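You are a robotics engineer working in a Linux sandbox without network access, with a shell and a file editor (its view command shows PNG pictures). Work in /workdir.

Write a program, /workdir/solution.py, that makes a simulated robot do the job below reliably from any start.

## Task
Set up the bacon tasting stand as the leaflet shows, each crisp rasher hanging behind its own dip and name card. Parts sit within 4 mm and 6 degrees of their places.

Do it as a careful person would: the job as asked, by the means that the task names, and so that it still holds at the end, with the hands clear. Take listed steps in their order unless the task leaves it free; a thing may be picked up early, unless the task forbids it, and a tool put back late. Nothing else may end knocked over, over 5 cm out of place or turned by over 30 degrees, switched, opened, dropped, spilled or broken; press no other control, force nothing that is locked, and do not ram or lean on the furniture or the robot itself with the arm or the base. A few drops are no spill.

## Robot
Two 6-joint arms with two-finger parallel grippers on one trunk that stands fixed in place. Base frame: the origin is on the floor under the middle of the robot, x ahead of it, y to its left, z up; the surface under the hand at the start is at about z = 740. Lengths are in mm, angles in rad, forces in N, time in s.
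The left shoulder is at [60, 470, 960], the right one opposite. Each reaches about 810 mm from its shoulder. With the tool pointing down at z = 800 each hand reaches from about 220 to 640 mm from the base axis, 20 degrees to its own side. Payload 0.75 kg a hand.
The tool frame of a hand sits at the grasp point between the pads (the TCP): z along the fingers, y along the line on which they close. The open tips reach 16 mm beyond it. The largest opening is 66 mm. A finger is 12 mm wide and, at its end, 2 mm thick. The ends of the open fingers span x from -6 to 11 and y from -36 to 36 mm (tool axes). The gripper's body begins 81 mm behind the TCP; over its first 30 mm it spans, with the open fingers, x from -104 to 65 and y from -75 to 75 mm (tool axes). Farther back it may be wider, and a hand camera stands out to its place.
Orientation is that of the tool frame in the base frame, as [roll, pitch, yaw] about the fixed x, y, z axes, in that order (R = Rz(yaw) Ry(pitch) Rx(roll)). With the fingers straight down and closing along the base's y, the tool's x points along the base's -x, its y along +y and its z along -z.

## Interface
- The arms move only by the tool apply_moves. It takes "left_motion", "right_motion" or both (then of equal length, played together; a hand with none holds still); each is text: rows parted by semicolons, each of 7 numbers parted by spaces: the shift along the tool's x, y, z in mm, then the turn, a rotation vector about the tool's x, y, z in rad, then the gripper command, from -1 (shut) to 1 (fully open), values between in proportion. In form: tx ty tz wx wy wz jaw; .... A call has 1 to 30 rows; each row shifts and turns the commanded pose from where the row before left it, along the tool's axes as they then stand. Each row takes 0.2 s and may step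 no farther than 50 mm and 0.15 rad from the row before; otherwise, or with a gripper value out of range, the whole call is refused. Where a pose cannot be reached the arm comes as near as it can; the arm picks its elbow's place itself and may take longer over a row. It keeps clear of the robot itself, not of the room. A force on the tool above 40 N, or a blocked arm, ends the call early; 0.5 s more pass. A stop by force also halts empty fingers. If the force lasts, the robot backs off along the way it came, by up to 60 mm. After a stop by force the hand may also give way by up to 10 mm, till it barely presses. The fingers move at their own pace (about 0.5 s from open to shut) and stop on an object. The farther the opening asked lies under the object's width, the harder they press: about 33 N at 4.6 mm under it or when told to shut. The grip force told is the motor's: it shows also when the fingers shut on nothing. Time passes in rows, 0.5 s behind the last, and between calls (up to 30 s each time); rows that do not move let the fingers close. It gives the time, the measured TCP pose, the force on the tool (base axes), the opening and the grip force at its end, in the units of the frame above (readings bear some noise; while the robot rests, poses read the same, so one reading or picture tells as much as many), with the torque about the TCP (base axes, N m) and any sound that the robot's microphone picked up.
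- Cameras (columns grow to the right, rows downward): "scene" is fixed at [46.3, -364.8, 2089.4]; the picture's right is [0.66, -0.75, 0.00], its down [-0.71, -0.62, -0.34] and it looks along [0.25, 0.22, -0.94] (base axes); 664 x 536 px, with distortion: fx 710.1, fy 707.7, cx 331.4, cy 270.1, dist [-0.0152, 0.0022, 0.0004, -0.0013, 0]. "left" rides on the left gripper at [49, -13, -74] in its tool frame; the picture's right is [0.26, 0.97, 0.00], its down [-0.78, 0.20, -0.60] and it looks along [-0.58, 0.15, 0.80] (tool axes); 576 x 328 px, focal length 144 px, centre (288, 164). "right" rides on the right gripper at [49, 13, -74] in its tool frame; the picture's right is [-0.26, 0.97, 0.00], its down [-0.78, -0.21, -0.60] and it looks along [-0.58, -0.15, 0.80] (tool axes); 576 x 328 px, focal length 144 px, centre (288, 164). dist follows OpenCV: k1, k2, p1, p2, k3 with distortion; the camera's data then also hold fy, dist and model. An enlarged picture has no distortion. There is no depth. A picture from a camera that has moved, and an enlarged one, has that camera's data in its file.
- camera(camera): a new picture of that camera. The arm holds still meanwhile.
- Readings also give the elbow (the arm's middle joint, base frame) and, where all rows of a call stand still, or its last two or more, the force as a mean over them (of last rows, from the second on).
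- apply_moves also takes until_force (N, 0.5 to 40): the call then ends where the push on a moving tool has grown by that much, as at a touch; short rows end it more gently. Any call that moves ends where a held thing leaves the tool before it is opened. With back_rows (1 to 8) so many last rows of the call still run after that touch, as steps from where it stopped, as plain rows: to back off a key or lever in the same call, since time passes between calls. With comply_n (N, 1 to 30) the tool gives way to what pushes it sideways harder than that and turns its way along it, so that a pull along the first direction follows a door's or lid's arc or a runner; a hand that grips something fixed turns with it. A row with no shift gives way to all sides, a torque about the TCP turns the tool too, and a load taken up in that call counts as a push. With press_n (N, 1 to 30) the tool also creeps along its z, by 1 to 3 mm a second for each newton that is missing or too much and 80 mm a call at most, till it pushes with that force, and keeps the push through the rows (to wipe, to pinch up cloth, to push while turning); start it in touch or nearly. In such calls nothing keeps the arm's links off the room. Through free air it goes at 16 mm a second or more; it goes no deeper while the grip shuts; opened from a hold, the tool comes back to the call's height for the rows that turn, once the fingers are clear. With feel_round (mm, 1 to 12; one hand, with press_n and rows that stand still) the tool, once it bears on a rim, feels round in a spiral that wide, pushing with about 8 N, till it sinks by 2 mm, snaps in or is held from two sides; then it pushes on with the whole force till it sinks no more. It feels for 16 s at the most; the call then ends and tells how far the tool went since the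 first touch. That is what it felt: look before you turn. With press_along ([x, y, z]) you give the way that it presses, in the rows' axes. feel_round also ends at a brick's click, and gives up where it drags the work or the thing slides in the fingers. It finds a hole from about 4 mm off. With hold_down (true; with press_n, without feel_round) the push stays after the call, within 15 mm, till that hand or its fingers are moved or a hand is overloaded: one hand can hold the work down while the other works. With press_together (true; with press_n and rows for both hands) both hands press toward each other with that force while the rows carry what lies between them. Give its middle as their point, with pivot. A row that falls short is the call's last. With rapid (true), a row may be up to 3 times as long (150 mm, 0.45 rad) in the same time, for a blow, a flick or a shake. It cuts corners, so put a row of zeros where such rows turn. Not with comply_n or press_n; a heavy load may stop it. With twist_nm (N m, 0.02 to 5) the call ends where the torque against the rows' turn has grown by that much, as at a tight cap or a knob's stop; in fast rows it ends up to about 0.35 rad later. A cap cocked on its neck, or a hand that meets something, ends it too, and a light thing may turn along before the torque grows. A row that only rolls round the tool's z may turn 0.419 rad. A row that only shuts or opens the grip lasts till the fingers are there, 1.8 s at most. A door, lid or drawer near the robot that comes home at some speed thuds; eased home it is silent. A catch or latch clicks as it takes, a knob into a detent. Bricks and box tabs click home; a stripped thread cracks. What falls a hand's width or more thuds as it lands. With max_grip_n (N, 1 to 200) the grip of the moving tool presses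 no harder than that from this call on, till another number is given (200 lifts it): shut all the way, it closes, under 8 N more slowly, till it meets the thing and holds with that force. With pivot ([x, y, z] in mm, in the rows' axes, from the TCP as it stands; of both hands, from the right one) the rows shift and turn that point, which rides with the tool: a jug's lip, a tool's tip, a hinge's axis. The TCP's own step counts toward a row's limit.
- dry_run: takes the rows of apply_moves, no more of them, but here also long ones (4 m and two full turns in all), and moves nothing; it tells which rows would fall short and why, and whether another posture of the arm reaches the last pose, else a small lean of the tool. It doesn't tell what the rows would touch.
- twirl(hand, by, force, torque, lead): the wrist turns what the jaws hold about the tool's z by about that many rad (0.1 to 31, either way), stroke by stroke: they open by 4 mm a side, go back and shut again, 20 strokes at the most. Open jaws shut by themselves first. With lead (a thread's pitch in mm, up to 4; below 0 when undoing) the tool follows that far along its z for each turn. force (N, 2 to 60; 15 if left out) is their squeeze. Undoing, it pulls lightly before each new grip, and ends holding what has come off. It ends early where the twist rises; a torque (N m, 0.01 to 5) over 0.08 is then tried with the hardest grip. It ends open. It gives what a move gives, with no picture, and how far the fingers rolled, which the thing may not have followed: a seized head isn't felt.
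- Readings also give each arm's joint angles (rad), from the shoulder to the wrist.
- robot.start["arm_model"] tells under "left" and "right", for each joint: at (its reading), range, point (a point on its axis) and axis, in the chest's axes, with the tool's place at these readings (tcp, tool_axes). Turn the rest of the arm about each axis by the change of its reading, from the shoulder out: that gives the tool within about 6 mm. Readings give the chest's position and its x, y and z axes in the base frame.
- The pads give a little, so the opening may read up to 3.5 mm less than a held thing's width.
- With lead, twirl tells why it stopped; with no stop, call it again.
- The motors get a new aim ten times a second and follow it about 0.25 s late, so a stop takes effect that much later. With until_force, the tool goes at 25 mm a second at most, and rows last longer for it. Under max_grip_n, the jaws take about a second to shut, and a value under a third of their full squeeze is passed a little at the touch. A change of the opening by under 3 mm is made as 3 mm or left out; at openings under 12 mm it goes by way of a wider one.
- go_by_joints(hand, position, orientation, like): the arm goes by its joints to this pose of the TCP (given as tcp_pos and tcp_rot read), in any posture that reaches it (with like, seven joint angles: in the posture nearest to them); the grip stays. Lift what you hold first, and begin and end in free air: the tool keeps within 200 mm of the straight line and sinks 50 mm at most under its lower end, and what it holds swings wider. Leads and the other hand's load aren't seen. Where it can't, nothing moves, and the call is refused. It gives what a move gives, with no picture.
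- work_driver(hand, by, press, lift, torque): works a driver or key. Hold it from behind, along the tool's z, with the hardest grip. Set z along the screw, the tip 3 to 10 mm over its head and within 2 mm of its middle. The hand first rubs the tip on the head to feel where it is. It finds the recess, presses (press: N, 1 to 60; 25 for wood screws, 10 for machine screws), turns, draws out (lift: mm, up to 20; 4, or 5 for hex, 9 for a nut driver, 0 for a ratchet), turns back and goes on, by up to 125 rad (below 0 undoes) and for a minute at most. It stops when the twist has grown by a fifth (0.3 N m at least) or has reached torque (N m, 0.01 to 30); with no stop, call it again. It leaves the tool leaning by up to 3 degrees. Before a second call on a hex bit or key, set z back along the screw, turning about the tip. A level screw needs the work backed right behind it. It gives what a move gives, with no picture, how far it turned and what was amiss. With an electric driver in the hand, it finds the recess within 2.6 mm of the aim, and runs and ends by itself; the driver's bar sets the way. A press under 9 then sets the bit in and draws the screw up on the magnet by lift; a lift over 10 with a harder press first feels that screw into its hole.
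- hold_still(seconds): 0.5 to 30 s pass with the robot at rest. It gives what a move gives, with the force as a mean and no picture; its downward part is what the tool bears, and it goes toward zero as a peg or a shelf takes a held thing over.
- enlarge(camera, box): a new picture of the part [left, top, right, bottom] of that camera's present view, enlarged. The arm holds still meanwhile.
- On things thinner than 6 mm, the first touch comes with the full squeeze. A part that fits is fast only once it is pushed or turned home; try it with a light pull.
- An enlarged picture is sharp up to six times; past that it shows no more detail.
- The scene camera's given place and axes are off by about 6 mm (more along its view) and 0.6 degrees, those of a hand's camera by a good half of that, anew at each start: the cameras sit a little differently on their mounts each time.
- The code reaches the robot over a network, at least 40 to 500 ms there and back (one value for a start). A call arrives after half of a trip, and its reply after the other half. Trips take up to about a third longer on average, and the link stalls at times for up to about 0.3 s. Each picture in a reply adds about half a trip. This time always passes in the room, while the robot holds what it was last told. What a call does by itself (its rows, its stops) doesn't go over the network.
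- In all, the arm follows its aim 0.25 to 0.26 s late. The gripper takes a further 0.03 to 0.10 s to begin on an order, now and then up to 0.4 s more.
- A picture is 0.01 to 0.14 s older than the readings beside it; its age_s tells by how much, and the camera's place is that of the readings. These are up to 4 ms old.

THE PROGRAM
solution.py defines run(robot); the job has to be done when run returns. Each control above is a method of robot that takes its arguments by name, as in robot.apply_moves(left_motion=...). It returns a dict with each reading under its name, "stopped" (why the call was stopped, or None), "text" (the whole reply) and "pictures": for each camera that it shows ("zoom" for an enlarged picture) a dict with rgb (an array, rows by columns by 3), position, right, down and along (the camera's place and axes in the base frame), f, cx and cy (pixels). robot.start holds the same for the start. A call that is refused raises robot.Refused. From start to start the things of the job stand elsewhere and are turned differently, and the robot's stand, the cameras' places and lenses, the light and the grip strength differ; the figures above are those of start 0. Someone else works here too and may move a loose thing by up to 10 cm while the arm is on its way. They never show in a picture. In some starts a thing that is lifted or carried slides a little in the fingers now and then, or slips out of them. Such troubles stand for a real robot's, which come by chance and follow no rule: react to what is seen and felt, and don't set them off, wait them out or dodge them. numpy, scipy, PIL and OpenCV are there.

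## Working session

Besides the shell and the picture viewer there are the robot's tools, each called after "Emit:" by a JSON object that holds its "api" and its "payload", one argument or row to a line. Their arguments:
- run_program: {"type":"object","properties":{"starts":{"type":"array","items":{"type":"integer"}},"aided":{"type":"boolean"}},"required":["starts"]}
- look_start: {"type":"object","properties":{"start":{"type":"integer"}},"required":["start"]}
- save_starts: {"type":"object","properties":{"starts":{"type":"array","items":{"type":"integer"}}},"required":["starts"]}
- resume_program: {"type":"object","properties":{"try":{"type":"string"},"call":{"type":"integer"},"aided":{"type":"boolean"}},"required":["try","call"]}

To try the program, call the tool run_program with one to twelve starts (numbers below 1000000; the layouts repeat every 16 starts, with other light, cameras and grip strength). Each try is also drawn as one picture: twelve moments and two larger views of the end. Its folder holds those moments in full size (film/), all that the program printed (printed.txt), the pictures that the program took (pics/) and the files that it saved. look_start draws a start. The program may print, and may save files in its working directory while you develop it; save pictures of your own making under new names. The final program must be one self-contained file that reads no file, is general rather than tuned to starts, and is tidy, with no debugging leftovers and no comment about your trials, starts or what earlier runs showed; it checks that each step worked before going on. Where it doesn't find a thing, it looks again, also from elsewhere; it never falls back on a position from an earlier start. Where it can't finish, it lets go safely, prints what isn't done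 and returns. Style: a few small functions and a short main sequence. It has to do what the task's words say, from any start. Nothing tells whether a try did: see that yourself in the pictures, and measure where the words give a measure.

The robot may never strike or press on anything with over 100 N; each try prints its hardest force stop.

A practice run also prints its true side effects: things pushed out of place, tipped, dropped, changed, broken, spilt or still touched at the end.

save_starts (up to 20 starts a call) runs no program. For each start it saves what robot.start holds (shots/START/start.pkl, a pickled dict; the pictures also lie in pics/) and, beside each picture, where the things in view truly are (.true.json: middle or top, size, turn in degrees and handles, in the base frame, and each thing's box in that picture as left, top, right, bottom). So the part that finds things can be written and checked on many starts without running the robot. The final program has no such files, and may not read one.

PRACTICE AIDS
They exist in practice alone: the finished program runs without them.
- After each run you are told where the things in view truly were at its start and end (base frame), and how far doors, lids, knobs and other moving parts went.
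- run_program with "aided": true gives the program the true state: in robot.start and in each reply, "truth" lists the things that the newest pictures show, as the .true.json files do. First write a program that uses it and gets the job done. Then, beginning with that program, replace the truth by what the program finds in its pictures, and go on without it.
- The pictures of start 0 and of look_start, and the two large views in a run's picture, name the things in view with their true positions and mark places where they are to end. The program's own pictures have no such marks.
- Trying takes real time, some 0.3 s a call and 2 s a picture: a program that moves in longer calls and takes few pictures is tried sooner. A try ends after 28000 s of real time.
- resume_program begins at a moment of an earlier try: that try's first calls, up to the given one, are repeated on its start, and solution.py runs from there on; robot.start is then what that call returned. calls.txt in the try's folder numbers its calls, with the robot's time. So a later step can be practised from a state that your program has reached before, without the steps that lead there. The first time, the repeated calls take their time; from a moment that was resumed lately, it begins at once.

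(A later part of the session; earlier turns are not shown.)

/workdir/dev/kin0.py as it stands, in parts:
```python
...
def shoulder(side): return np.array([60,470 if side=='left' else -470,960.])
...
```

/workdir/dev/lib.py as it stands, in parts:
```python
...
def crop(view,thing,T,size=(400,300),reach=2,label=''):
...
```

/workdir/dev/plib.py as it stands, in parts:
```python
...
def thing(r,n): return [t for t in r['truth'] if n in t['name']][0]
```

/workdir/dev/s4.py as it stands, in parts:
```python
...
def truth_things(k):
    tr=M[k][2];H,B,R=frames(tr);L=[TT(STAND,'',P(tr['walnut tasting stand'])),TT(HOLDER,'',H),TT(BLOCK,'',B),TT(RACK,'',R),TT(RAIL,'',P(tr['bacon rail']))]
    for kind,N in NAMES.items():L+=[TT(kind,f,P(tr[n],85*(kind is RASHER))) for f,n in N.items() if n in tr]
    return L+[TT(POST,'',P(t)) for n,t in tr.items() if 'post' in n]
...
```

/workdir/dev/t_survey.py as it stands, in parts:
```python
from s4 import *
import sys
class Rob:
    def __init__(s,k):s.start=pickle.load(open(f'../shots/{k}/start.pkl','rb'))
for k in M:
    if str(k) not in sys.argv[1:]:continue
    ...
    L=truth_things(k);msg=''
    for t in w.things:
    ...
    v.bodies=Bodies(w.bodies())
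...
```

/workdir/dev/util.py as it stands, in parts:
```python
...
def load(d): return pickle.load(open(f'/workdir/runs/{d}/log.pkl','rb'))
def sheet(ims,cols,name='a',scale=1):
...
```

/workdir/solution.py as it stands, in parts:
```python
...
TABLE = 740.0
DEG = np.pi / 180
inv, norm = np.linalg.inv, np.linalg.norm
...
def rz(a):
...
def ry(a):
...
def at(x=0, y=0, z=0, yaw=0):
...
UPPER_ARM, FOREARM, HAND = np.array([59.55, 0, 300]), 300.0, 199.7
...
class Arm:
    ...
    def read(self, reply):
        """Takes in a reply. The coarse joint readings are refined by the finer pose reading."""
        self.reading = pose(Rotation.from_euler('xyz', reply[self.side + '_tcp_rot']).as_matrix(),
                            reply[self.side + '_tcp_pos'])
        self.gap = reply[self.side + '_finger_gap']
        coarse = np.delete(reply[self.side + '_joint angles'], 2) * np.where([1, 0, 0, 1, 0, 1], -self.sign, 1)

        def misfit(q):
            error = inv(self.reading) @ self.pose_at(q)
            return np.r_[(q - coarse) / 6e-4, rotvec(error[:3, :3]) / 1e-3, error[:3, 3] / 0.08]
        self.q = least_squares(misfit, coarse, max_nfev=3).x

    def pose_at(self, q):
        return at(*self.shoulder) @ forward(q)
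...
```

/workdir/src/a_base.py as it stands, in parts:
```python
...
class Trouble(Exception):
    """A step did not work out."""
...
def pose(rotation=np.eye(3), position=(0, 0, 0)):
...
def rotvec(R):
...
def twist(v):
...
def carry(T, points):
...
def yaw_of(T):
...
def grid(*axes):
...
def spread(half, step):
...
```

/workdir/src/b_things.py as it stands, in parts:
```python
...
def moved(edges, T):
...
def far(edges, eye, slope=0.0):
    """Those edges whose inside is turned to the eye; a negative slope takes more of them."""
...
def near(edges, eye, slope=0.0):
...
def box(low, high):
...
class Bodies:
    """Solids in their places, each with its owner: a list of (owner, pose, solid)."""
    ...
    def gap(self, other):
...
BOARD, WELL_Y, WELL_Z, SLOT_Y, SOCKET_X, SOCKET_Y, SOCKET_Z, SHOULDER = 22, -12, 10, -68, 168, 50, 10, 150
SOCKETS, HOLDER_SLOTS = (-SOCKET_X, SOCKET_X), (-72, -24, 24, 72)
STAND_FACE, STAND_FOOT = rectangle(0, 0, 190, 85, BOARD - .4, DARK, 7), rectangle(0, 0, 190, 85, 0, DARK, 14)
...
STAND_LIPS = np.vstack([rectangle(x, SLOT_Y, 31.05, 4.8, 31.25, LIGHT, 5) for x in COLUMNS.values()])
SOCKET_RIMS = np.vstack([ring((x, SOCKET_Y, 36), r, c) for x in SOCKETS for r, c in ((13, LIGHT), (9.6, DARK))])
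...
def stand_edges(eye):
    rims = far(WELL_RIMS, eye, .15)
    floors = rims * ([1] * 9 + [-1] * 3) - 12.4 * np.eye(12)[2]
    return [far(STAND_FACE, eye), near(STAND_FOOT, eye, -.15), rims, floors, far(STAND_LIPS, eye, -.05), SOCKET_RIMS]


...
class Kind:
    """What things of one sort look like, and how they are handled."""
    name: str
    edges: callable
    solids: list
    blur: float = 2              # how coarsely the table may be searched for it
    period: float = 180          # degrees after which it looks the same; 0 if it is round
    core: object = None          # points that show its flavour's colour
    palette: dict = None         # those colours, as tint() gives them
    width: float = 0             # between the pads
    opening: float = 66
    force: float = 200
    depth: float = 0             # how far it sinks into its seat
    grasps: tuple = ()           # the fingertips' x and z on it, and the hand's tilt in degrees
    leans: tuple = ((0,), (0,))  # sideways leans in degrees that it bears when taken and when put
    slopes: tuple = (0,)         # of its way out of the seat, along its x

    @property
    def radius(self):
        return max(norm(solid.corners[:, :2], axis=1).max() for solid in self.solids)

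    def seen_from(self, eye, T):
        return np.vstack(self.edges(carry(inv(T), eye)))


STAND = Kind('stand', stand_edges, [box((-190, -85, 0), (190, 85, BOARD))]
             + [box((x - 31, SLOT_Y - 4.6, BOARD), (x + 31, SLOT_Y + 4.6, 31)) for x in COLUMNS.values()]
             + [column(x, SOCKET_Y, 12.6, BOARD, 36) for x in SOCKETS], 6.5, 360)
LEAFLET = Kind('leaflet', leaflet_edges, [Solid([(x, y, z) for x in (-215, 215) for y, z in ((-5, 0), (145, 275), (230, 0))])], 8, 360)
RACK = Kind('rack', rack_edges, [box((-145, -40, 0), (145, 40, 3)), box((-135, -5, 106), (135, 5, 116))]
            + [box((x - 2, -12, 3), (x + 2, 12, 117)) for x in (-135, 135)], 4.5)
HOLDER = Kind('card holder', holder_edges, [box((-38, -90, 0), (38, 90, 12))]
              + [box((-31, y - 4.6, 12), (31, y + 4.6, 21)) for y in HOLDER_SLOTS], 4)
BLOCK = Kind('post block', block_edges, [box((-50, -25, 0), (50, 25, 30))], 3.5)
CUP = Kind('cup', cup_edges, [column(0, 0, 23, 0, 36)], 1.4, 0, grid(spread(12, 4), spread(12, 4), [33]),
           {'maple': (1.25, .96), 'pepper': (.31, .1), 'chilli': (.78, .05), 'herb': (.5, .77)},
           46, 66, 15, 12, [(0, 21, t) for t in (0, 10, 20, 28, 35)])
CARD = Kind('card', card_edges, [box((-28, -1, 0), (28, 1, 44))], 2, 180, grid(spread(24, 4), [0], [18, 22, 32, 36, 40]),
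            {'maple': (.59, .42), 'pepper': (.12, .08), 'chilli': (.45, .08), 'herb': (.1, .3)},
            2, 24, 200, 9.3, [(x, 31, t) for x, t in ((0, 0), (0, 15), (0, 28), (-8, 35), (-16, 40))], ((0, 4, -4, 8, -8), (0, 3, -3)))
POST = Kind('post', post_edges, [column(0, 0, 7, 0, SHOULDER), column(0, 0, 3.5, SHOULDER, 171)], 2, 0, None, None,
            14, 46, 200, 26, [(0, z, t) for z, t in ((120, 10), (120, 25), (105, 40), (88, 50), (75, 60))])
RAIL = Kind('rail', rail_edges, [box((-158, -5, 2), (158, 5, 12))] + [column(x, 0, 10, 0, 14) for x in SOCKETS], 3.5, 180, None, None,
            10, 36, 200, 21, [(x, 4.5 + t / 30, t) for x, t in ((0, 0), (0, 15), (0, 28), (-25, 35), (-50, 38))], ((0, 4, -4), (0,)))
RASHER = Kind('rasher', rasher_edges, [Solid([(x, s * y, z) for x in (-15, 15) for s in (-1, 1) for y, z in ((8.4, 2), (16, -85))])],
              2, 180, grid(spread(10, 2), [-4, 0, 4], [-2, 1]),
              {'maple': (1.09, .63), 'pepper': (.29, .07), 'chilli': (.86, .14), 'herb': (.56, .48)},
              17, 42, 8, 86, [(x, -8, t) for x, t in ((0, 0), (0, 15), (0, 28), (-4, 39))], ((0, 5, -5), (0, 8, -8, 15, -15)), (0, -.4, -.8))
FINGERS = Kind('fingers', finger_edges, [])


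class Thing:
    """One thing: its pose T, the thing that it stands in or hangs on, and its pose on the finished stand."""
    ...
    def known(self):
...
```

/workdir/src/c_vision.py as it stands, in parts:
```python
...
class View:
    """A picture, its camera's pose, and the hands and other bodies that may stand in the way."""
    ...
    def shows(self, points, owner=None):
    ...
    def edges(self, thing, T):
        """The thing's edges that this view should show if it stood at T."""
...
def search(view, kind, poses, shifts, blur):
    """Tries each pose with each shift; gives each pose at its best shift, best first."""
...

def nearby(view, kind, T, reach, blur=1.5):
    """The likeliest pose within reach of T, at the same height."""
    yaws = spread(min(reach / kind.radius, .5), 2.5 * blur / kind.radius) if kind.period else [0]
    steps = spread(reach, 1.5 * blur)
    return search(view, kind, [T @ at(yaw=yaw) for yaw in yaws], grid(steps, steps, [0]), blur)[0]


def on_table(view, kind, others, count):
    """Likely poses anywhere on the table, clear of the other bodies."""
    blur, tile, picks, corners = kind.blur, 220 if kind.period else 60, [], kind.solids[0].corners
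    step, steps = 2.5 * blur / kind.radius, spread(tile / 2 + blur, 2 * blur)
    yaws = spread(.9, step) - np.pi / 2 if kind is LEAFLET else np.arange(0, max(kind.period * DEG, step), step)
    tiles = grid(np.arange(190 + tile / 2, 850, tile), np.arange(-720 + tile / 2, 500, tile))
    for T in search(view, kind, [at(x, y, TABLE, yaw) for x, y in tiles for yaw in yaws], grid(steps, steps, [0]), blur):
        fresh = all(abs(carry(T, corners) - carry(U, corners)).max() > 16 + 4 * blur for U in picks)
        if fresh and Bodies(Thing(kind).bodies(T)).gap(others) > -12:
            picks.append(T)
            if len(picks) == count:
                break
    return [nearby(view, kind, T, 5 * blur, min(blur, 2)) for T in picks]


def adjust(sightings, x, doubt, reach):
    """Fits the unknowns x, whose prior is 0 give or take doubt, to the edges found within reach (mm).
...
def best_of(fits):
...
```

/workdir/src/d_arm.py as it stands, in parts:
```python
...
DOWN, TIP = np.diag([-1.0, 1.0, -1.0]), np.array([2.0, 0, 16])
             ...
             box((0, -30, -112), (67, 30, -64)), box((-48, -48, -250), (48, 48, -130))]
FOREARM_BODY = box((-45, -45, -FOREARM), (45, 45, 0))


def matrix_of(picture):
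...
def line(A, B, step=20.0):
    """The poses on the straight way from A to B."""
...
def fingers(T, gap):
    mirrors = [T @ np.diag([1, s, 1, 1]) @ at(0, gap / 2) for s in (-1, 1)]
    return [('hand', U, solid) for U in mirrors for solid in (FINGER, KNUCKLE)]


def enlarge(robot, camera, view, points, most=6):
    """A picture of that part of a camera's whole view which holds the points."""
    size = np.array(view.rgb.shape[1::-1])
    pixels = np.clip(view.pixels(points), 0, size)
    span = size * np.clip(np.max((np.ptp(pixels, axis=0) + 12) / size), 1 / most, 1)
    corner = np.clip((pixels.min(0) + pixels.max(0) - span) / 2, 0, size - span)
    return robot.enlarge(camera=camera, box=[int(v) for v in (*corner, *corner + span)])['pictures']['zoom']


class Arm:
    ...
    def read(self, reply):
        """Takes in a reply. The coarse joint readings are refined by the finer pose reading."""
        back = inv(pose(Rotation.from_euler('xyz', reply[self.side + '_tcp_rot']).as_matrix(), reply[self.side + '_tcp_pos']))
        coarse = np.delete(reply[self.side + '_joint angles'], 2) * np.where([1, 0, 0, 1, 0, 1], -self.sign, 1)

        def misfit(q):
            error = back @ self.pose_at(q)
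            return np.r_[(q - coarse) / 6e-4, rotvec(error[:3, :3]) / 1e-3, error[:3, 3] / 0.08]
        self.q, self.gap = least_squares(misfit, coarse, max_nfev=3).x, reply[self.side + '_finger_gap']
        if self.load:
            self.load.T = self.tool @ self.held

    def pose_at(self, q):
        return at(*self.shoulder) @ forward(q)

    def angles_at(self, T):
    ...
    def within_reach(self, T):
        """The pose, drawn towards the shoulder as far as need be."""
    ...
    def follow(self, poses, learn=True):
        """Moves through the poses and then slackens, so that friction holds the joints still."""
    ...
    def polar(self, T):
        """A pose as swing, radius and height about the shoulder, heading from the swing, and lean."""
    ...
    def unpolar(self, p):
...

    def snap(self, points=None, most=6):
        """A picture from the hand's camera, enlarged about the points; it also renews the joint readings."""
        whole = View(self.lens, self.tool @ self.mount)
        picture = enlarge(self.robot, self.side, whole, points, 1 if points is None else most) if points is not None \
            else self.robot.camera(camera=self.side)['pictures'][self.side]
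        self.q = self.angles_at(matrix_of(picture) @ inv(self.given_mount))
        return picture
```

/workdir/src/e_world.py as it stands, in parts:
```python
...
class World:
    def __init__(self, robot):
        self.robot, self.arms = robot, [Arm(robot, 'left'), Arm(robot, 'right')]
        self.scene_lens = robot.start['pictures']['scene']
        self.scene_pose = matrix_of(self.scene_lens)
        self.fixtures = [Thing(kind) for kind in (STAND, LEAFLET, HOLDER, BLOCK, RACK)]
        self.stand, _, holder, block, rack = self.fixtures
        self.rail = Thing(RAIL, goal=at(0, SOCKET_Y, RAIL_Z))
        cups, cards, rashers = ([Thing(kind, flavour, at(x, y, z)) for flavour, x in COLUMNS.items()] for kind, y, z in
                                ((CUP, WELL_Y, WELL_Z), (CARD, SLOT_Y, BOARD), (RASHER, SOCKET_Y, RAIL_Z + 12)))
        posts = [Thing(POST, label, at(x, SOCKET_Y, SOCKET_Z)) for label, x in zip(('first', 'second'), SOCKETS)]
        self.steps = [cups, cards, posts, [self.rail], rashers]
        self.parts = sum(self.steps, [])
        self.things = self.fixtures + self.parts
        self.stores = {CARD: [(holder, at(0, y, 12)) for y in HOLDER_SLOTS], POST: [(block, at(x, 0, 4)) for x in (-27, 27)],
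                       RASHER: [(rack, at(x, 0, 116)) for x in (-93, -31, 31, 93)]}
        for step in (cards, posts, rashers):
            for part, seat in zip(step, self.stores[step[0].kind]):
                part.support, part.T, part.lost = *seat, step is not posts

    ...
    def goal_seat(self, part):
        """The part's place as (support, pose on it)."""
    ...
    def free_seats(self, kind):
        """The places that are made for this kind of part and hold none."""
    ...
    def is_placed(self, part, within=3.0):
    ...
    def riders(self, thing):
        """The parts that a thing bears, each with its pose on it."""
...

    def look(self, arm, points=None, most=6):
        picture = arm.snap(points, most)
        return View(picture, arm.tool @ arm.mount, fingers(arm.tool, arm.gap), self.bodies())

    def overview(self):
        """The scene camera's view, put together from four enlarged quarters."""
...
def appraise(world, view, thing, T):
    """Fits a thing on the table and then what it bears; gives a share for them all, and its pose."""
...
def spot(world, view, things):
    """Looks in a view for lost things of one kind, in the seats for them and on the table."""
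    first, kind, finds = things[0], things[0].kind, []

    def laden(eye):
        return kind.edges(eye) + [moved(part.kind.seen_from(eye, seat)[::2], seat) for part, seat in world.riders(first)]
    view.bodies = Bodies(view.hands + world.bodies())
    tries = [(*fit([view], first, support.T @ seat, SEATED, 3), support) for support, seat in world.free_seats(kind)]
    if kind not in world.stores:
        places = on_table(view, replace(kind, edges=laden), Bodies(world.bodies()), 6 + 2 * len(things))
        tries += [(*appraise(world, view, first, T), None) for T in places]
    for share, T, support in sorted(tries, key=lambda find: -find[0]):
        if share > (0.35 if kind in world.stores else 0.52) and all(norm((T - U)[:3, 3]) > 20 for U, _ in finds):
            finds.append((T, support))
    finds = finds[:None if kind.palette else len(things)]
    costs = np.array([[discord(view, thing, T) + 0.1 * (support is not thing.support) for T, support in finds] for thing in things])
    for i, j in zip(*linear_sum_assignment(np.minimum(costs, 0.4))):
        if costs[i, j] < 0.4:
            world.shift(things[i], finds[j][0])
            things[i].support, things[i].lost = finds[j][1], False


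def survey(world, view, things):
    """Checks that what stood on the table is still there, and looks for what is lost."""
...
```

```bash
cd /workdir; python - <<'E'
p='src/e_world.py';s=open(p).read()
s=s.replace("tries += [(*appraise(world, view, first, T), None) for T in places]","tries += [(*appraise(world, view, first, nearby(view, kind, T, 5 * kind.blur)), None) for T in places]")
open(p,'w').write(s)
p='src/c_vision.py';s=open(p).read()
s=s.replace("    return [nearby(view, kind, T, 5 * blur, min(blur, 2)) for T in picks]","    return picks")
s=s.replace('''def nearby(view, kind, T, reach, blur=1.5):
    """The likeliest pose within reach of T, at the same height."""
''','''def nearby(view, kind, T, reach):
    """The likeliest pose within reach of T, at the same height."""
    blur = 1 + reach / 25
''')
open(p,'w').write(s)
E
cd dev; cat >> t_survey.py <<'E'
    sheet([crop(v,t,t.T,(300,300),label=str(t)[4:]) for t in w.things[2:5]+w.steps[1]+w.steps[4][:2] if t.known],9,'s%d'%k)
E
export OMP_NUM_THREADS=1 OPENBLAS_NUM_THREADS=1; python t_survey.py 3 12 11 6 2 & python t_survey.py 10 13 4 8 9; wait; python - <<'E'
from util import *
sheet([cv2.imread('../tmp/s%d.png'%k)[:,:,::-1] for k in(3,10,11,12)],1,scale=.7)
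E
```

```text
2 36.2s  the maple rasher off 6 gone: [] discord 0.17
13 39.7s  the pepper cup off 6 MISSING the herb cup the maple rasher off 7 the chilli rasher off 7 gone: [] discord 0.08
3 39.4s  the card holder off 7 the rack off 8 the maple card off 101 the pepper card off 327 the chilli card off 7 the herb card off 160 the maple rasher off 9 the pepper rasher off 8 the chilli rasher off 9 the herb rasher off 7 gone: [] discord 0.21
4 43.1s  the card holder off 6 the maple card off 101 MISSING the pepper card the chilli card off 42 MISSING the herb card the chilli rasher off 6 gone: [] discord 0.32
6 36.2s  the chilli cup off 6 MISSING the herb card the first post off 6 gone: [] discord 0.21
8 34.0s  the second post off 6 gone: [] discord 0.10
11 35.4s  the maple card off 149 MISSING the pepper card the chilli card off 6 the herb card off 43 gone: [] discord 0.23
9 32.4s  gone: [] discord 0.13
12 32.4s  the card holder off 9 the maple card off 104 MISSING the pepper card the chilli card off 9 MISSING the herb card gone: [] discord 0.27
10 32.5s  the card holder off 7 the maple card off 152 the pepper card off 41 the chilli card off 45 the herb card off 41 gone: [] discord 0.24
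```

View /workdir/tmp/a.png

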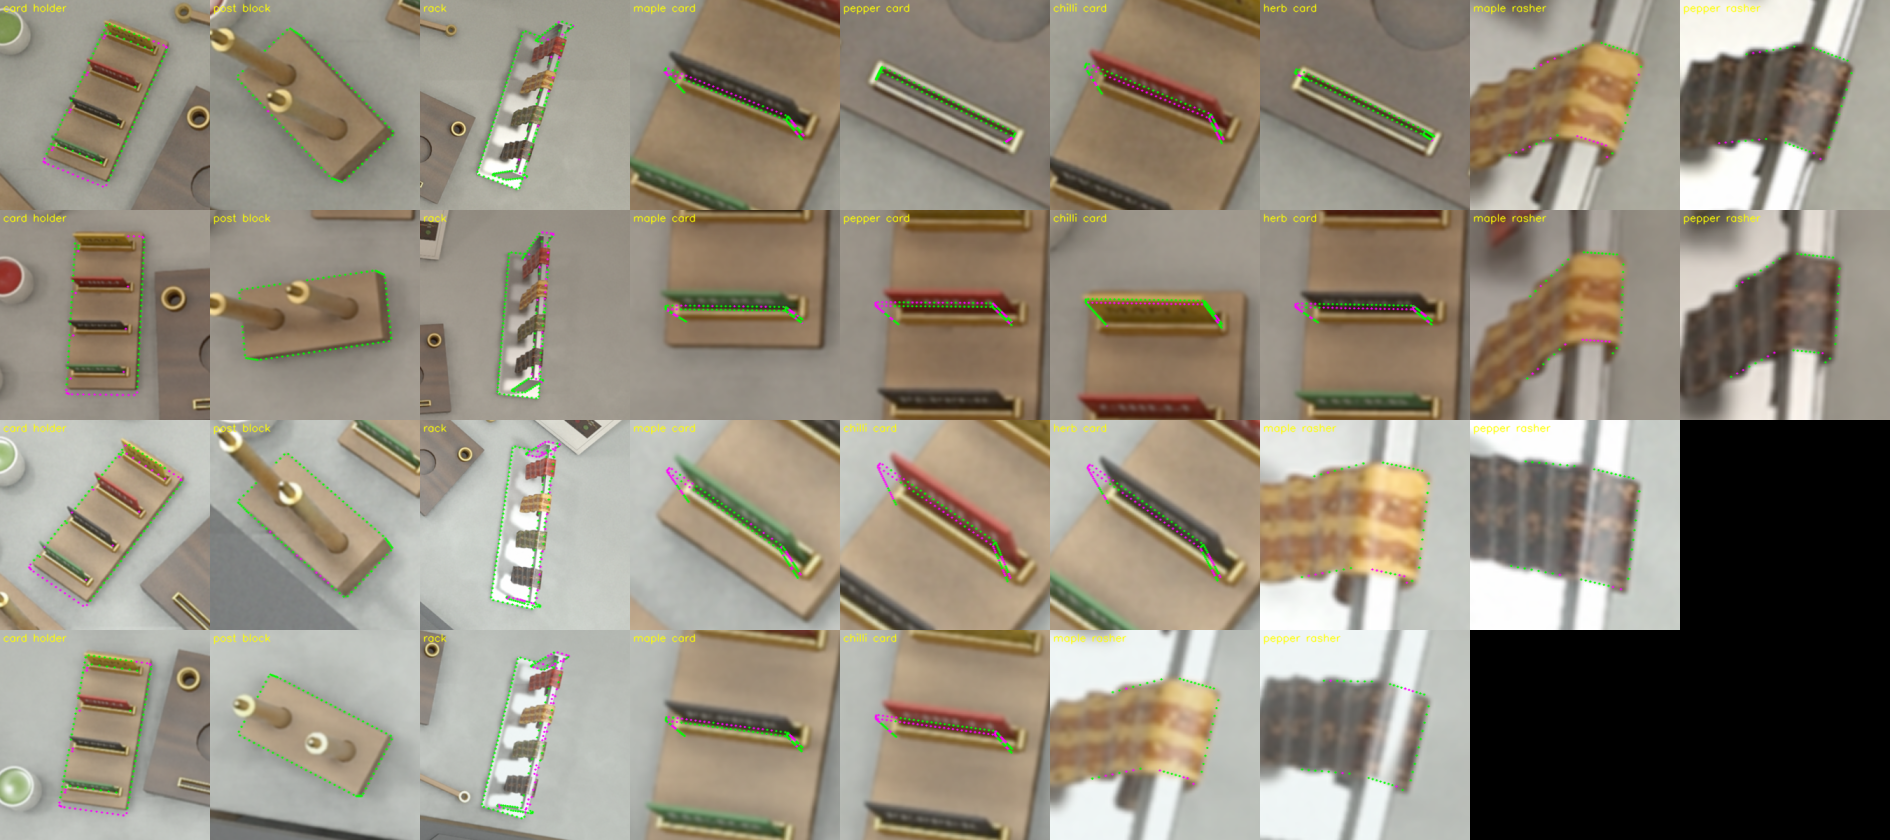

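```bash
cd /workdir; python - <<'E'
p='src/b_things.py';s=open(p).read()
s=s.replace("return [far(STAND_FACE, eye), near(STAND_FOOT, eye, -.15), rims, floors, far(STAND_LIPS, eye, -.05), SOCKET_RIMS]",
"return [far(STAND_FACE, eye), near(STAND_FOOT, eye, -.15), rims, floors, far(STAND_LIPS, eye, -.05), SOCKET_RIMS]")
s=s.replace('''    blur: float = 2              # how coarsely the table may be searched for it
''','''    sketch: tuple = (2, None)    # how coarsely, and by how many of its groups of edges, it is searched for
''')
s=s.replace("for x in SOCKETS], 6.5, 360)","for x in SOCKETS], (6.5, 2), 360)").replace("(230, 0))])], 8, 360)","(230, 0))])], (8, 3), 360)")
s=s.replace("for x in (-135, 135)], 4.5)","for x in (-135, 135)], (4.5, 4))").replace("for y in HOLDER_SLOTS], 4)","for y in HOLDER_SLOTS], (4, 1))")
s=s.replace("(50, 25, 30))], 3.5)","(50, 25, 30))], (3.5, 1))").replace("0, 36)], 1.4, 0, grid","0, 36)], (1.4, 4), 0, grid")
s=s.replace("(28, 1, 44))], 2, 180, grid","(28, 1, 44))], None, 180, grid").replace("SHOULDER, 171)], 2, 0, None","SHOULDER, 171)], None, 0, None")
s=s.replace("for x in SOCKETS], 3.5, 180, None, None","for x in SOCKETS], (3.5, 4), 180, None, None").replace("              2, 180, grid(spread(10, 2)","              None, 180, grid(spread(10, 2)")
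s=s.replace("sketch: tuple = (2, None)    #","sketch: tuple = None         #")
s=s.replace('''    def seen_from(self, eye, T):''','''    def sketched(self, riders=()):
        """A stand-in to search for, with the (part, pose) that it bears."""
        return replace(self, edges=lambda eye: self.edges(eye)[:self.sketch[1]] + [
            moved(part.kind.seen_from(eye, seat)[::2], seat) for part, seat in riders])

    def seen_from(self, eye, T):''')
open(p,'w').write(s)
p='src/c_vision.py';s=open(p).read()
s=s.replace("= kind.blur, 220","= kind.sketch[0], 220")
open(p,'w').write(s)
p='src/e_world.py';s=open(p).read()
s=s.replace('''

    def laden(eye):
        return kind.edges(eye) + [moved(part.kind.seen_from(eye, seat)[::2], seat) for part, seat in world.riders(first)]
''','\n')
s=s.replace("if kind not in world.stores:\n        places = on_table(view, replace(kind, edges=laden),","if kind.sketch:\n        places = on_table(view, kind.sketched(world.riders(first)),")
s=s.replace("nearby(view, kind, T, 5 * kind.blur)","nearby(view, kind.sketched(), T, 5 * kind.sketch[0])")
s=s.replace("(0.35 if kind in world.stores else 0.52)","(0.52 if kind.sketch else 0.35)")
open(p,'w').write(s)
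E
cd dev; export OMP_NUM_THREADS=1 OPENBLAS_NUM_THREADS=1; python t_survey.py 0 1 2 3 4 5 6 & python t_survey.py 7 8 9 10 11 12 13; wait
```

```text
0 33.6s  gone: [] discord 0.13
13 38.7s  the pepper cup off 6 MISSING the herb cup the maple rasher off 7 the chilli rasher off 7 gone: [] discord 0.08
1 41.1s  gone: [] discord 0.13
7 44.2s  gone: [] discord 0.10
2 38.5s  the maple rasher off 6 gone: [] discord 0.10
8 37.3s  the herb card off 6 the second post off 6 gone: [] discord 0.10
3 33.0s  the rack off 8 the maple rasher off 9 the pepper rasher off 8 the chilli rasher off 9 the herb rasher off 7 gone: [] discord 0.17
9 30.4s  gone: [] discord 0.13
4 31.1s  the chilli rasher off 6 gone: [] discord 0.12
10 31.2s  gone: [] discord 0.09
5 38.7s  gone: [] discord 0.13
11 36.0s  gone: [] discord 0.23
6 40.5s  the chilli cup off 6 the first post off 6 gone: [] discord 0.21
12 42.6s  gone: [] discord 0.12
```

```bash
cd /workdir; python - <<'E'
p='src/b_things.py';s=open(p).read()
s=s.replace("FINGERS = Kind('fingers', finger_edges, [])\n","")
open(p,'w').write(s)
p='src/d_arm.py';s=open(p).read()
s=s.replace("FOREARM_BODY = box((-45, -45, -FOREARM), (45, 45, 0))\n","FOREARM_BODY = box((-45, -45, -FOREARM), (45, 45, 0))\nGRIPPER = Thing(Kind('gripper', finger_edges, []))\n")
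s=s.replace("('hand', ","(GRIPPER, ")
s=s.replace('''def enlarge(robot, camera, view, points, most=6):''','''def enlarge(robot, camera, view, points):''').replace("1 / most, 1)","1 / 6, 1)")
a=s.index("        self.q, self.gap = least_squares");b=s.index("    def pose_at")
s=s[:a]+'''        self.gap = reply[self.side + '_finger_gap']
        self.note(least_squares(misfit, coarse, max_nfev=3).x)

    def note(self, q):
        self.q = q
        if self.load:
            self.load.T = self.tool @ self.held

'''+s[b:]
a=s.index("    def snap(")
s=s[:a]+'''    def snap(self, points=None):
        """A picture from the hand's camera, enlarged about the points; it also renews the joint readings."""
        if points is None:
            picture = self.robot.camera(camera=self.side)['pictures'][self.side]
        else:
            picture = enlarge(self.robot, self.side, View(self.lens, self.tool @ self.mount), points)
        self.note(self.angles_at(matrix_of(picture) @ inv(self.given_mount)))
        return picture
'''
open(p,'w').write(s)
p='src/e_world.py';s=open(p).read()
s=s.replace("def look(self, arm, points=None, most=6):\n        picture = arm.snap(points, most)","def look(self, arm, points=None):\n        picture = arm.snap(points)")
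open(p,'w').write(s)
E
cat > src/f_travel.py <<'E'


# ---------------------------------------------------------------- getting about

CRUISE = TABLE + 240


def raised(arm, T, z):
    return arm.within_reach(at(0, 0, z - T[2, 3]) @ T) if z > T[2, 3] else T


def route(world, arm, goal):
    """The lowest safe way to a pose: up, round the shoulder and down. An empty hand keeps above all parts."""
    obstacles, start = world.obstacles(arm.load), arm.tool

    def room(T):
        return Bodies(arm.bodies(T, arm.opening) + (arm.load.bodies(T @ arm.held) if arm.load else [])).gap(obstacles)
    lowest = min(start[2, 3], goal[2, 3]) + 8 if arm.load else CRUISE
    for z in np.arange(lowest, 1160, 12):
        up, over = raised(arm, start, z), raised(arm, goal, z)
        arc = arm.arc(up, over)
        if all(room(T) > min(22, norm((T - start)[:3, 3]) / 3, norm((T - goal)[:3, 3]) / 3) and arm.strain(T) < 0.12 for T in arc):
            return line(start, up, 25) + arc + line(over, goal, 25)
    raise Trouble('the %s arm has no free way' % arm.side)


def park(world, arm):
    if norm((arm.tool - arm.parked)[:3, 3]) > 60:
        arm.follow(route(world, arm, arm.parked))


def travel(world, arm, goal):
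    for other in world.arms:
        if other is not arm:
            park(world, other)
    arm.follow(route(world, arm, goal))


def clear_view(world):
    for arm in world.arms:
        park(world, arm)
    return world.overview()


def look_round(world, things):
    """Surveys with the scene camera, and with the hands' cameras while something is missing."""
    survey(world, clear_view(world), things)
    for swing, arm in itertools.product((0.1, 0.5, 0.9), world.arms):
        if not all(thing.known for thing in things):
            travel(world, arm, arm.unpolar([-arm.sign * swing, 330, 70, 0, 0, -0.3]))
            survey(world, world.look(arm), [thing for thing in things if not thing.known])


# ---------------------------------------------------------------- calibration

def viewpoints(world, arm, count=6):
    """Poses from which the hand's camera sees the stand, as unlike one another as can be; the best view first."""
    swing, obstacles, good = arm.polar(world.stand.T)[0], world.obstacles(), []
    view, rim = View(arm.lens, arm.mount, fingers(np.eye(4), 66)), carry(world.stand.T, STAND_FACE[:, :3])
    for p in np.random.default_rng(0).uniform([swing - .5, 240, 35, -1.2, -.4, -.6], [swing + .5, 580, 110, 1.2, .4, .2], (600, 6)):
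        T = arm.unpolar(p)
        merit = view.shows(carry(inv(T), rim)).mean() / norm((T - world.stand.T)[:3, 3])
        if arm.strain(T) < -0.1 and Bodies(arm.bodies(T, 66)).gap(obstacles) > 50:
            good.append((merit, T, arm.angles_at(T)))
    good = sorted(good, key=lambda found: -found[0])[:max(len(good) // 2, count)]
    picks = good[:1]
    while 0 < len(picks) < count:
        picks.append(max(good, key=lambda found: min(norm(found[2] - pick[2]) for pick in picks)))
    return [T for _, T, _ in picks]


def first_guess(view, stand, place, x, doubt, wrist):
    """The unknowns that put the stand where a search over the wrist's errors finds it."""
    poses = [place(x + np.eye(len(x))[wrist].T @ errors) for errors in grid(*[spread(6, 3) * DEG] * 3)]
    found = search(view, STAND, poses, grid(spread(24, 4), spread(24, 4), [0]), 3)
    back = inv(best_of([fit([view], stand, T, (3, 3, 3, 15, 15, 15), 10) for T in found[:6]])[1])

    def misfit(y):
        error = back @ place(y)
        return np.r_[rotvec(error[:3, :3]) * 300, error[:3, 3], (y - x) / doubt]
    return least_squares(misfit, x, x_scale=doubt).x


def calibrate(world):
    """Fits the stand's pose, the cameras' true places and the joints' zero errors to looks at the stand."""
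    doubt = np.r_[.02, 15, 15, [.01] * 3, 6, 6, 10, ([.03] * 6 + [.006] * 3 + [4] * 3) * 2]
    x, scene, rough = 0 * doubt, clear_view(world), at(*world.stand.T[:2, 3], TABLE, yaw_of(world.stand.T))

    def stand(x):
        return rough @ at(x[1], x[2], 0, x[0])

    def sightings_of(view, arm, q, own):
        def tool(x):
            return view.T @ inv(arm.given_mount @ twist(x[own + 6:]))
        return [(view, GRIPPER, tool), (view, world.stand, lambda x: tool(x) @ inv(arm.pose_at(q + x[own:own + 6])) @ stand(x))]
    sightings = [(scene, world.stand, lambda x: scene.T @ inv(scene.T @ twist(x[3:])) @ stand(x))]
    x = adjust(sightings, x, doubt, 8)[1]
    for arm, own in zip(world.arms, (9, 21)):
        for n, T in enumerate(viewpoints(world, arm)):
            travel(world, arm, T)
            sightings += sightings_of(world.look(arm), arm, arm.q, own)
            if n == 0:
                x = first_guess(*sightings[-1], x, doubt, slice(own + 3, own + 6))
            share, x = adjust(sightings, x, doubt, 8)
            arm.zeros, arm.mount = x[own:own + 6], arm.given_mount @ twist(x[own + 6:])
    if share < 0.6:
        raise Trouble('the cameras disagree about the stand')
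    world.scene_pose, world.stand.T = scene.T @ twist(x[3:]), stand(x)
    world.leaflet.T = world.scene_pose @ inv(scene.T) @ world.leaflet.T
E
sed -i 's/self.stand, _, holder, block, rack = self.fixtures/self.stand, self.leaflet, holder, block, rack = self.fixtures/' src/e_world.py
cat > src/g_plan.py <<'E'


# ---------------------------------------------------------------- planning

LIFT = 15


@dataclass
class Stance:
    """How an arm stands to a seat when it takes a part from it or puts one in."""
    arm: Arm
    support: Thing               # None for the table
    seat: np.ndarray             # on the support
    posture: np.ndarray          # the part's turn and lean in the seat
    grasp: np.ndarray            # the tool's pose on the part
    way: np.ndarray              # the shift that lifts the part clear
    cost: float = 0

    @property
    def place(self):
        return self.support.T @ self.seat if self.support else self.seat

    @property
    def tool(self):
        return self.place @ self.posture @ self.grasp


def hover(stance, part, T):
    """The pose above tool pose T at which the open fingers are clear of the part."""
    top = stance.place[2, 3] + max(solid.corners[:, 2].max() for solid in part.kind.solids)
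    return raised(stance.arm, T, top + 20 + 16 * -T[2, 2])


def clearance(stance, part, obstacles, neighbours):
    """The least room for the open hand on its way to the seat, and for the part on its way out."""
    T, bodies = stance.tool, stance.arm.bodies
    room = min(Bodies(bodies(U, part.kind.opening)).gap(obstacles) for U in [T] + line(T, hover(stance, part, T), 40))
    for shift in (at(*stance.way / 2), at(*stance.way)) * (room > 0):
        room = min(room, Bodies(bodies(shift @ T, part.kind.width)).gap(obstacles),
                   Bodies(part.bodies(shift @ stance.place @ stance.posture)).gap(neighbours))
    return room


def stances(arm, kind, support, seat, grasp, putting):
    """All stances within the arm's reach for one grasp, the easiest first."""
    (x, z, tilt), found = grasp, []
    G, pivot = at(x, 0, z) @ pose(ry(-tilt * DEG) @ DOWN) @ at(*-TIP), at(0, 0, min(z, 0) if putting else z)
    for yaw, lean, slope in grid(np.arange(0, 360, kind.period or 15) * DEG, kind.leans[putting], kind.slopes):
        stance = Stance(arm, support, seat, at(yaw=yaw) @ pivot @ twist([lean * DEG, 0, 0, 0, 0, 0]) @ inv(pivot), G, None)
        stance.way = rz(yaw_of(stance.place) + yaw) @ [slope, 0, 1] * (kind.depth + LIFT)
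        T = stance.tool
        strain = max(arm.strain(T), arm.strain(at(*stance.way) @ T))
        if strain < 0:
            stance.cost = abs(tilt - kind.grasps[0][2]) / 30 + abs(lean) / 3 - 3 * slope + abs(arm.polar(T)[3]) / 2 + 8 * max(strain + .25, 0)
            found.append(stance)
    return sorted(found, key=lambda stance: stance.cost)


class Planner:
    """Finds the legs, each a (take, put) of stances, that bring a part to a seat."""

    def __init__(self, world, part):
        self.world, self.part, self.obstacles, self.known = world, part, world.obstacles(part), {}

    def stance(self, arm, seat, grasp, putting):
        key = arm, seat[0], seat[1].tobytes(), grasp, putting
        if key not in self.known:
            best, neighbours = None, None
            for stance in stances(arm, self.part.kind, *seat, grasp, putting):
                if best and stance.cost > best.cost:
                    break
                neighbours = neighbours or Bodies(self.world.bodies(self.part, seat[0]))
                room = clearance(stance, self.part, self.obstacles, neighbours)
                stance.cost += max(6 - room, 0) / 4
                if room > 1.2 and not (best and best.cost < stance.cost):
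                    best = stance
            self.known[key] = best
        return self.known[key]

    def leg(self, source, target):
        """The cheapest (cost, take, put) from one seat to another."""
        legs = [(np.inf, None, None)]
        for arm, grasp in itertools.product(self.world.arms, self.part.kind.grasps):
            take = self.stance(arm, source, grasp, False)
            put = take and self.stance(arm, target, grasp, True)
            if put:
                legs.append((2 + take.cost + put.cost, take, put))
        return min(legs, key=lambda leg: leg[0])

    def stations(self):
        """Seats where the part may rest while the other hand comes, the most central first."""
        world, kind = self.world, self.part.kind
        spare = {CUP: [(None, at(x, y, TABLE)) for x, y in grid(np.arange(230, 560, 30), spread(150, 30))]
                 + [(world.stand, at(x, 50, BOARD)) for x in spread(120, 30)],
                 RAIL: [(None, at(x, y, TABLE, np.pi / 2)) for x, y in grid(np.arange(220, 400, 30), spread(100, 50))],
                 RASHER: [(world.rail, at(x, 0, 12)) for x in spread(130, 20)]}.get(kind, [])
        found = []
        for support, seat in spare + world.free_seats(kind):
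            T = support.T @ seat if support else seat
            if Bodies(self.part.bodies(T)).gap(Bodies(world.bodies(self.part, support))) > 10:
                found.append((max(norm(T[:2, 3] - arm.shoulder[:2]) for arm in world.arms), support, seat))
        return [(support, seat) for _, support, seat in sorted(found, key=lambda station: station[0])[:12]]

    def first_leg(self):
        part = self.part
        source, target = (part.support, inv(part.support.T) @ part.T if part.support else part.T), self.world.goal_seat(part)
        best = self.leg(source, target)
        for station in self.stations() if best[0] > 7 else []:
            onward = self.leg(station, target)[0]
            if onward < best[0]:
                cost, take, put = self.leg(source, station)
                best = min(best, (cost + onward, take, put), key=lambda leg: leg[0])
        if best[1] is None:
            raise Trouble('no hand can bring %s to its place' % part)
        return best[1:]
E
cd dev; cat > t_plan.py <<'E'
from s4 import *
import sys,json,os
class Rob:
    def __init__(s,k):s.start=pickle.load(open(f'../shots/{k}/start.pkl','rb'))
def world_of(k):
    w=World(Rob(k));L=truth_things(k)
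    for t in w.things:
        if t.kind is LEAFLET:t.T=pickle.load(open('../tmp/leaf%d.pkl'%k,'rb'))
        else:
            u=[u for u in L if u.kind is t.kind and (u.label==t.label or t.kind is POST)][0];L.remove(u);t.T=u.T
        t.lost=False
    return w
if __name__=='__main__':
  for k in map(int,sys.argv[1:]):
    w=world_of(k);msg='';t0=time.time()
    for step in w.steps:
        queue=list(step);fails=0
        queue.sort(key=lambda p:-norm((w.stand.T@p.goal)[:2,3]-p.T[:2,3]))
        while queue and fails<6:
            p=queue.pop(0)
            try:
                m=''
                for leg in range(3):
                    a,b=Planner(w,p).first_leg();p.T,p.support=b.place,b.support
                    m+=' %s%d(%.1f+%.1f)'%(a.arm.side[0].upper(),round(np.arccos(-a.grasp[2,2])/DEG),a.cost,b.cost)
                    if w.is_placed(p):break
                msg+=' |'+p.label[:2]+m
            except Trouble as e:msg+=' | NO '+p.label;queue.append(p);fails+=1
        msg+='\n   '
    print(k,'%.0fs'%(time.time()-t0),msg.rstrip(),flush=True)
E
export OMP_NUM_THREADS=1 OPENBLAS_NUM_THREADS=1; python t_plan.py 0 1 2 3 4 5 6 >../tmp/o1 & python t_plan.py 7 8 9 10 11 12 13 > ../tmp/o2; wait; cat ../tmp/o1 ../tmp/o2
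```

```text
Traceback (most recent call last):
Traceback (most recent call last):
  File "/workdir/dev/t_plan.py", line 24, in <module>
    a,b=Planner(w,p).first_leg();p.T,p.support=b.place,b.support
        ~~~~~~~~~~~~~~~~~~~~~~^^
  File "<string>", line 1048, in first_leg
  File "<string>", line 1025, in leg
  File "<string>", line 1014, in stance
  File "<string>", line 979, in clearance
TypeError: can't multiply sequence by non-int of type 'numpy.bool'
  File "/workdir/dev/t_plan.py", line 24, in <module>
    a,b=Planner(w,p).first_leg();p.T,p.support=b.place,b.support
        ~~~~~~~~~~~~~~~~~~~~~~^^
  File "<string>", line 1048, in first_leg
  File "<string>", line 1025, in leg
  File "<string>", line 1014, in stance
  File "<string>", line 979, in clearance
TypeError: can't multiply sequence by non-int of type 'numpy.bool'
```

```bash
cd /workdir; sed -i 's/for shift in (at(\*stance.way \/ 2), at(\*stance.way)) \* (room > 0):/for shift in (at(*stance.way \/ 2), at(*stance.way)) if room > 0 else ():/' src/g_plan.py; cd dev; export OMP_NUM_THREADS=1 OPENBLAS_NUM_THREADS=1; python t_plan.py 0 1 2 3 4 5 6 >../tmp/o1 & python t_plan.py 7 8 9 10 11 12 13 > ../tmp/o2; wait; cat ../tmp/o1 ../tmp/o2
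```

```text
0 24s  |he L0(0.0+0.6) R0(0.6+0.0) |ch L0(0.2+0.6) R0(0.6+0.0) |pe L20(1.3+1.2) |ma L0(0.1+0.5)
    |he R40(3.3+1.8) |ch L40(1.7+1.6) |pe L15(0.9+0.7) |ma L0(0.4+0.2)
    |se R40(1.3+1.3) |fi L10(0.1+0.0)
    | NO  | NO  | NO  | NO  | NO  | NO 
    | NO maple | NO pepper |ch R0(0.1+1.2) R0(1.2+1.2) R0(1.2+1.2) |he R0(0.1+0.9) R0(0.9+0.9) R0(0.9+0.9) | NO maple | NO pepper | NO maple | NO pepper
1 18s  |he L28(1.4+1.4) R0(0.2+0.0) |ch L0(0.0+0.2) R0(0.2+0.1) |pe L35(1.6+1.8) |ma L35(2.6+1.5)
    |he L28(1.4+1.7) R0(1.1+0.4) |ch L40(1.8+3.0) |pe L28(1.4+1.7) |ma L15(1.0+0.9)
    |se R25(1.9+0.5) |fi L25(0.7+0.5)
    | NO  | NO  | NO  | NO  | NO  | NO 
    |ma R15(0.6+2.0) L0(0.8+0.8) L0(0.8+0.8) |pe R0(0.2+0.7) R0(0.7+0.7) R0(0.7+0.7) |ch R0(1.3+0.7) R0(0.7+0.7) R0(0.7+0.7) |he R0(0.1+0.8) R0(0.8+0.8) R0(0.8+0.8)
2 24s  |ch L20(0.7+1.1) R0(0.2+0.1) |he L35(3.1+1.5) R0(0.2+0.0) |pe L28(1.7+1.3) |ma L10(0.4+0.4)
    |he L0(0.4+0.3) R15(1.0+1.0) |ch L40(1.9+1.8) |pe L15(1.0+1.0) |ma L0(0.5+0.3)
    |se R40(2.0+1.3) |fi L10(0.1+0.0)
    | NO  | NO  | NO  | NO  | NO  | NO 
    | NO maple |pe R0(0.0+1.4) R0(1.4+1.4) R0(1.4+1.4) |ch R0(0.0+0.8) R0(0.8+0.8) R0(0.8+0.8) |he R0(0.0+0.9) R0(0.9+0.9) R0(0.9+0.9) | NO maple | NO maple | NO maple | NO maple | NO maple
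3 41s  |he L0(0.0+0.2) R0(0.6+0.0) |ch L0(0.3+0.2) R0(0.6+0.0) |pe L28(0.9+1.7) | NO maple | NO maple | NO maple | NO maple | NO maple | NO maple
    |he R40(2.2+1.7) |ch L40(1.8+2.3) |pe L15(0.9+1.5) |ma L0(1.0+0.3)
    |se R40(1.1+1.4) |fi L10(0.1+0.0)
    | NO  | NO  | NO  | NO  | NO  | NO 
    | NO maple | NO pepper |ch R15(0.6+3.8) R15(3.8+3.8) R15(3.8+3.8) |he R0(0.1+2.6) R0(2.6+2.6) R0(2.6+2.6) | NO maple | NO pepper | NO maple | NO pepper
4 17s  |ch L20(1.6+0.8) R10(0.4+0.4) |pe L28(1.2+2.9) |ma L20(1.1+0.8) |he R28(2.2+1.5)
    |he R40(2.1+1.8) |ch L15(1.0+0.8) R0(0.3+0.4) |pe L35(1.7+1.4) |ma L15(1.8+0.8)
    |se R25(0.5+0.7) |fi L25(0.8+0.5)
    | NO  | NO  | NO  | NO  | NO  | NO 
    |ma R0(0.0+0.7) R0(0.7+0.7) R0(0.7+0.7) |pe R0(0.1+0.6) R0(0.6+0.6) R0(0.6+0.6) | NO chilli | NO herb | NO chilli | NO herb | NO chilli | NO herb
5 25s  |he L10(0.4+0.6) R0(0.3+0.0) |ch L0(0.0+0.3) R0(0.3+0.1) |pe L28(1.0+1.4) |ma L10(0.3+0.4)
    |he L35(1.6+1.4) R0(0.4+0.5) |ch L40(1.8+2.0) |pe L15(0.9+1.2) |ma L0(0.5+0.3)
    |se R25(0.5+0.6) |fi L10(0.0+0.0)
    | NO  | NO  | NO  | NO  | NO  | NO 
    | NO maple | NO pepper | NO chilli | NO herb | NO maple | NO pepper
6 21s  |he L35(2.4+1.5) R0(0.0+0.0) |ch L10(1.2+0.5) R0(0.0+0.0) |pe L0(0.0+0.0) R10(0.5+0.4) |ma R28(3.3+1.3)
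    |he R35(2.1+1.7) |ch R40(3.0+1.7) |pe R40(2.3+1.7) |ma L40(6.3+3.4)
    |se R10(0.1+0.0) |fi R25(0.5+0.6)
    | NO  | NO  | NO  | NO  | NO  | NO 
    |ma R0(0.3+0.8) R0(0.8+0.8) R0(0.8+0.8) |pe R0(0.4+0.8) R0(0.8+0.8) R0(0.8+0.8) |ch R0(0.3+1.2) R0(1.2+1.2) R0(1.2+1.2) |he R0(0.3+2.7) R15(2.7+2.7) R15(2.7+2.7)
7 26s  |ch L0(0.0+0.3) R0(0.2+0.0) |he L28(3.0+1.4) R0(0.2+0.0) |ma L20(1.3+0.7) |pe L28(1.5+2.3)
    |he L0(0.4+0.9) R15(0.8+1.0) |ch L40(1.8+3.0) |pe L28(1.4+1.5) |ma L15(1.0+0.8)
    |se R40(1.1+1.3) |fi L25(0.7+0.5)
    | NO  | NO  | NO  | NO  | NO  | NO 
    |ma R0(0.1+0.8) R0(0.8+0.8) R0(0.8+0.8) |pe R0(0.1+0.9) R0(0.9+0.9) R0(0.9+0.9) |ch R15(0.6+2.5) R0(0.9+0.9) R0(0.9+0.9) | NO herb | NO herb | NO herb | NO herb | NO herb | NO herb
8 48s  |ma L0(0.0+0.1) R0(0.1+0.1) |ch L0(0.0+0.1) R10(0.3+0.5) |he L35(3.1+2.3) | NO pepper | NO pepper | NO pepper | NO pepper | NO pepper | NO pepper
    | NO maple |pe R40(4.8+5.0) | NO chilli |he L40(1.8+3.3) |ma L15(1.8+0.9) R35(4.1+4.9) | NO chilli | NO chilli | NO chilli | NO chilli
    |fi L25(0.7+0.6) R10(0.1+0.0) |se R25(0.5+0.6)
    | NO  | NO  | NO  | NO  | NO  | NO 
    |he R0(0.0+0.9) R0(0.9+0.9) R0(0.9+0.9) |ch R0(0.8+0.9) R0(0.9+0.9) R0(0.9+0.9) |pe R0(0.0+1.0) R0(1.0+1.0) R0(1.0+1.0) |ma R0(0.0+1.2) R0(1.2+1.2) R0(1.2+1.2)
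9 41s  |he L0(0.0+0.2) R0(0.2+0.0) |pe L28(1.3+2.3) |ch L0(0.0+0.2) R0(0.2+0.0) | NO maple | NO maple | NO maple | NO maple | NO maple | NO maple
    |he L0(0.5+0.9) R15(0.8+0.9) |ch L40(2.7+3.0) |ma L28(6.1+1.3) |pe L28(1.5+1.5)
    |se R40(1.1+1.3) |fi L25(0.8+0.5)
    | NO  | NO  | NO  | NO  | NO  | NO 
    |ma R0(0.1+1.4) L0(0.8+0.8) L0(0.8+0.8) |pe R0(0.2+0.7) R0(0.7+0.7) R0(0.7+0.7) |ch R0(0.1+0.7) R0(0.7+0.7) R0(0.7+0.7) |he R0(0.1+0.8) R0(0.8+0.8) R0(0.8+0.8)
10 14s  |he L20(2.0+0.8) R0(0.0+0.0) |ch L0(0.0+0.0) R0(0.0+0.4) |ma L10(0.4+0.7) |pe R35(3.0+1.5)
    |he L35(1.7+1.5) R0(1.0+0.5) |ch L40(1.9+2.4) |pe L15(1.0+1.7) |ma L15(3.0+0.8)
    |se R50(2.5+1.7) |fi L10(0.0+0.9)
    | NO  | NO  | NO  | NO  | NO  | NO 
    |ma R15(0.6+1.9) L0(0.8+0.8) L0(0.8+0.8) |pe R0(0.1+0.8) R0(0.8+0.8) R0(0.8+0.8) |ch R15(1.8+1.7) R0(0.8+0.8) R0(0.8+0.8) |he R0(0.1+0.9) R0(0.9+0.9) R0(0.9+0.9)
11 20s  |he L0(0.0+0.2) R0(0.3+0.0) |ch L0(0.9+0.2) R0(0.3+0.0) |ma L28(1.7+1.1) |pe L28(1.3+3.0)
    |he R40(1.8+1.8) |ch R40(2.4+1.7) |pe R40(1.6+1.7) |ma L15(0.9+0.8)
    |se R10(0.0+0.1) |fi R25(0.5+0.6)
    | NO  | NO  | NO  | NO  | NO  | NO 
    | NO maple |pe R15(0.9+2.7) R15(2.7+2.7) R15(2.7+2.7) |ch R0(0.2+1.5) R0(1.5+1.5) R0(1.5+1.5) |he R0(0.3+1.1) R0(1.1+1.1) R0(1.1+1.1) | NO maple | NO maple | NO maple | NO maple | NO maple
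12 22s  |he R28(2.2+1.4) |ch L0(1.0+0.0) R10(1.5+0.4) |pe L0(0.0+0.0) R10(1.5+0.4) |ma L35(2.1+2.8)
    |he R15(0.8+1.0) |ch R35(2.1+1.6) |pe R28(1.3+1.3) |ma L40(1.8+1.6)
    |se R10(0.1+0.0) |fi R25(0.5+0.5)
    | NO  | NO  | NO  | NO  | NO  | NO 
    | NO maple | NO pepper |ch R15(0.6+3.3) R15(3.3+3.3) R15(3.3+3.3) |he R0(0.1+1.1) R0(1.1+1.1) R0(1.1+1.1) | NO maple | NO pepper | NO maple | NO pepper
13 46s  |ch L0(0.0+0.2) R0(0.2+0.1) | NO herb |pe L35(2.0+2.3) |ma L10(0.4+1.0) | NO herb | NO herb | NO herb | NO herb | NO herb
    |he L0(0.4+0.8) R0(1.0+0.5) |ch L40(1.8+2.8) |pe L28(1.4+1.3) |ma L15(1.0+0.8)
    |se R25(0.6+0.6) |fi L10(0.0+0.7)
    | NO  | NO  | NO  | NO  | NO  | NO 
    | NO maple | NO chilli | NO pepper | NO herb | NO maple | NO chilli
```

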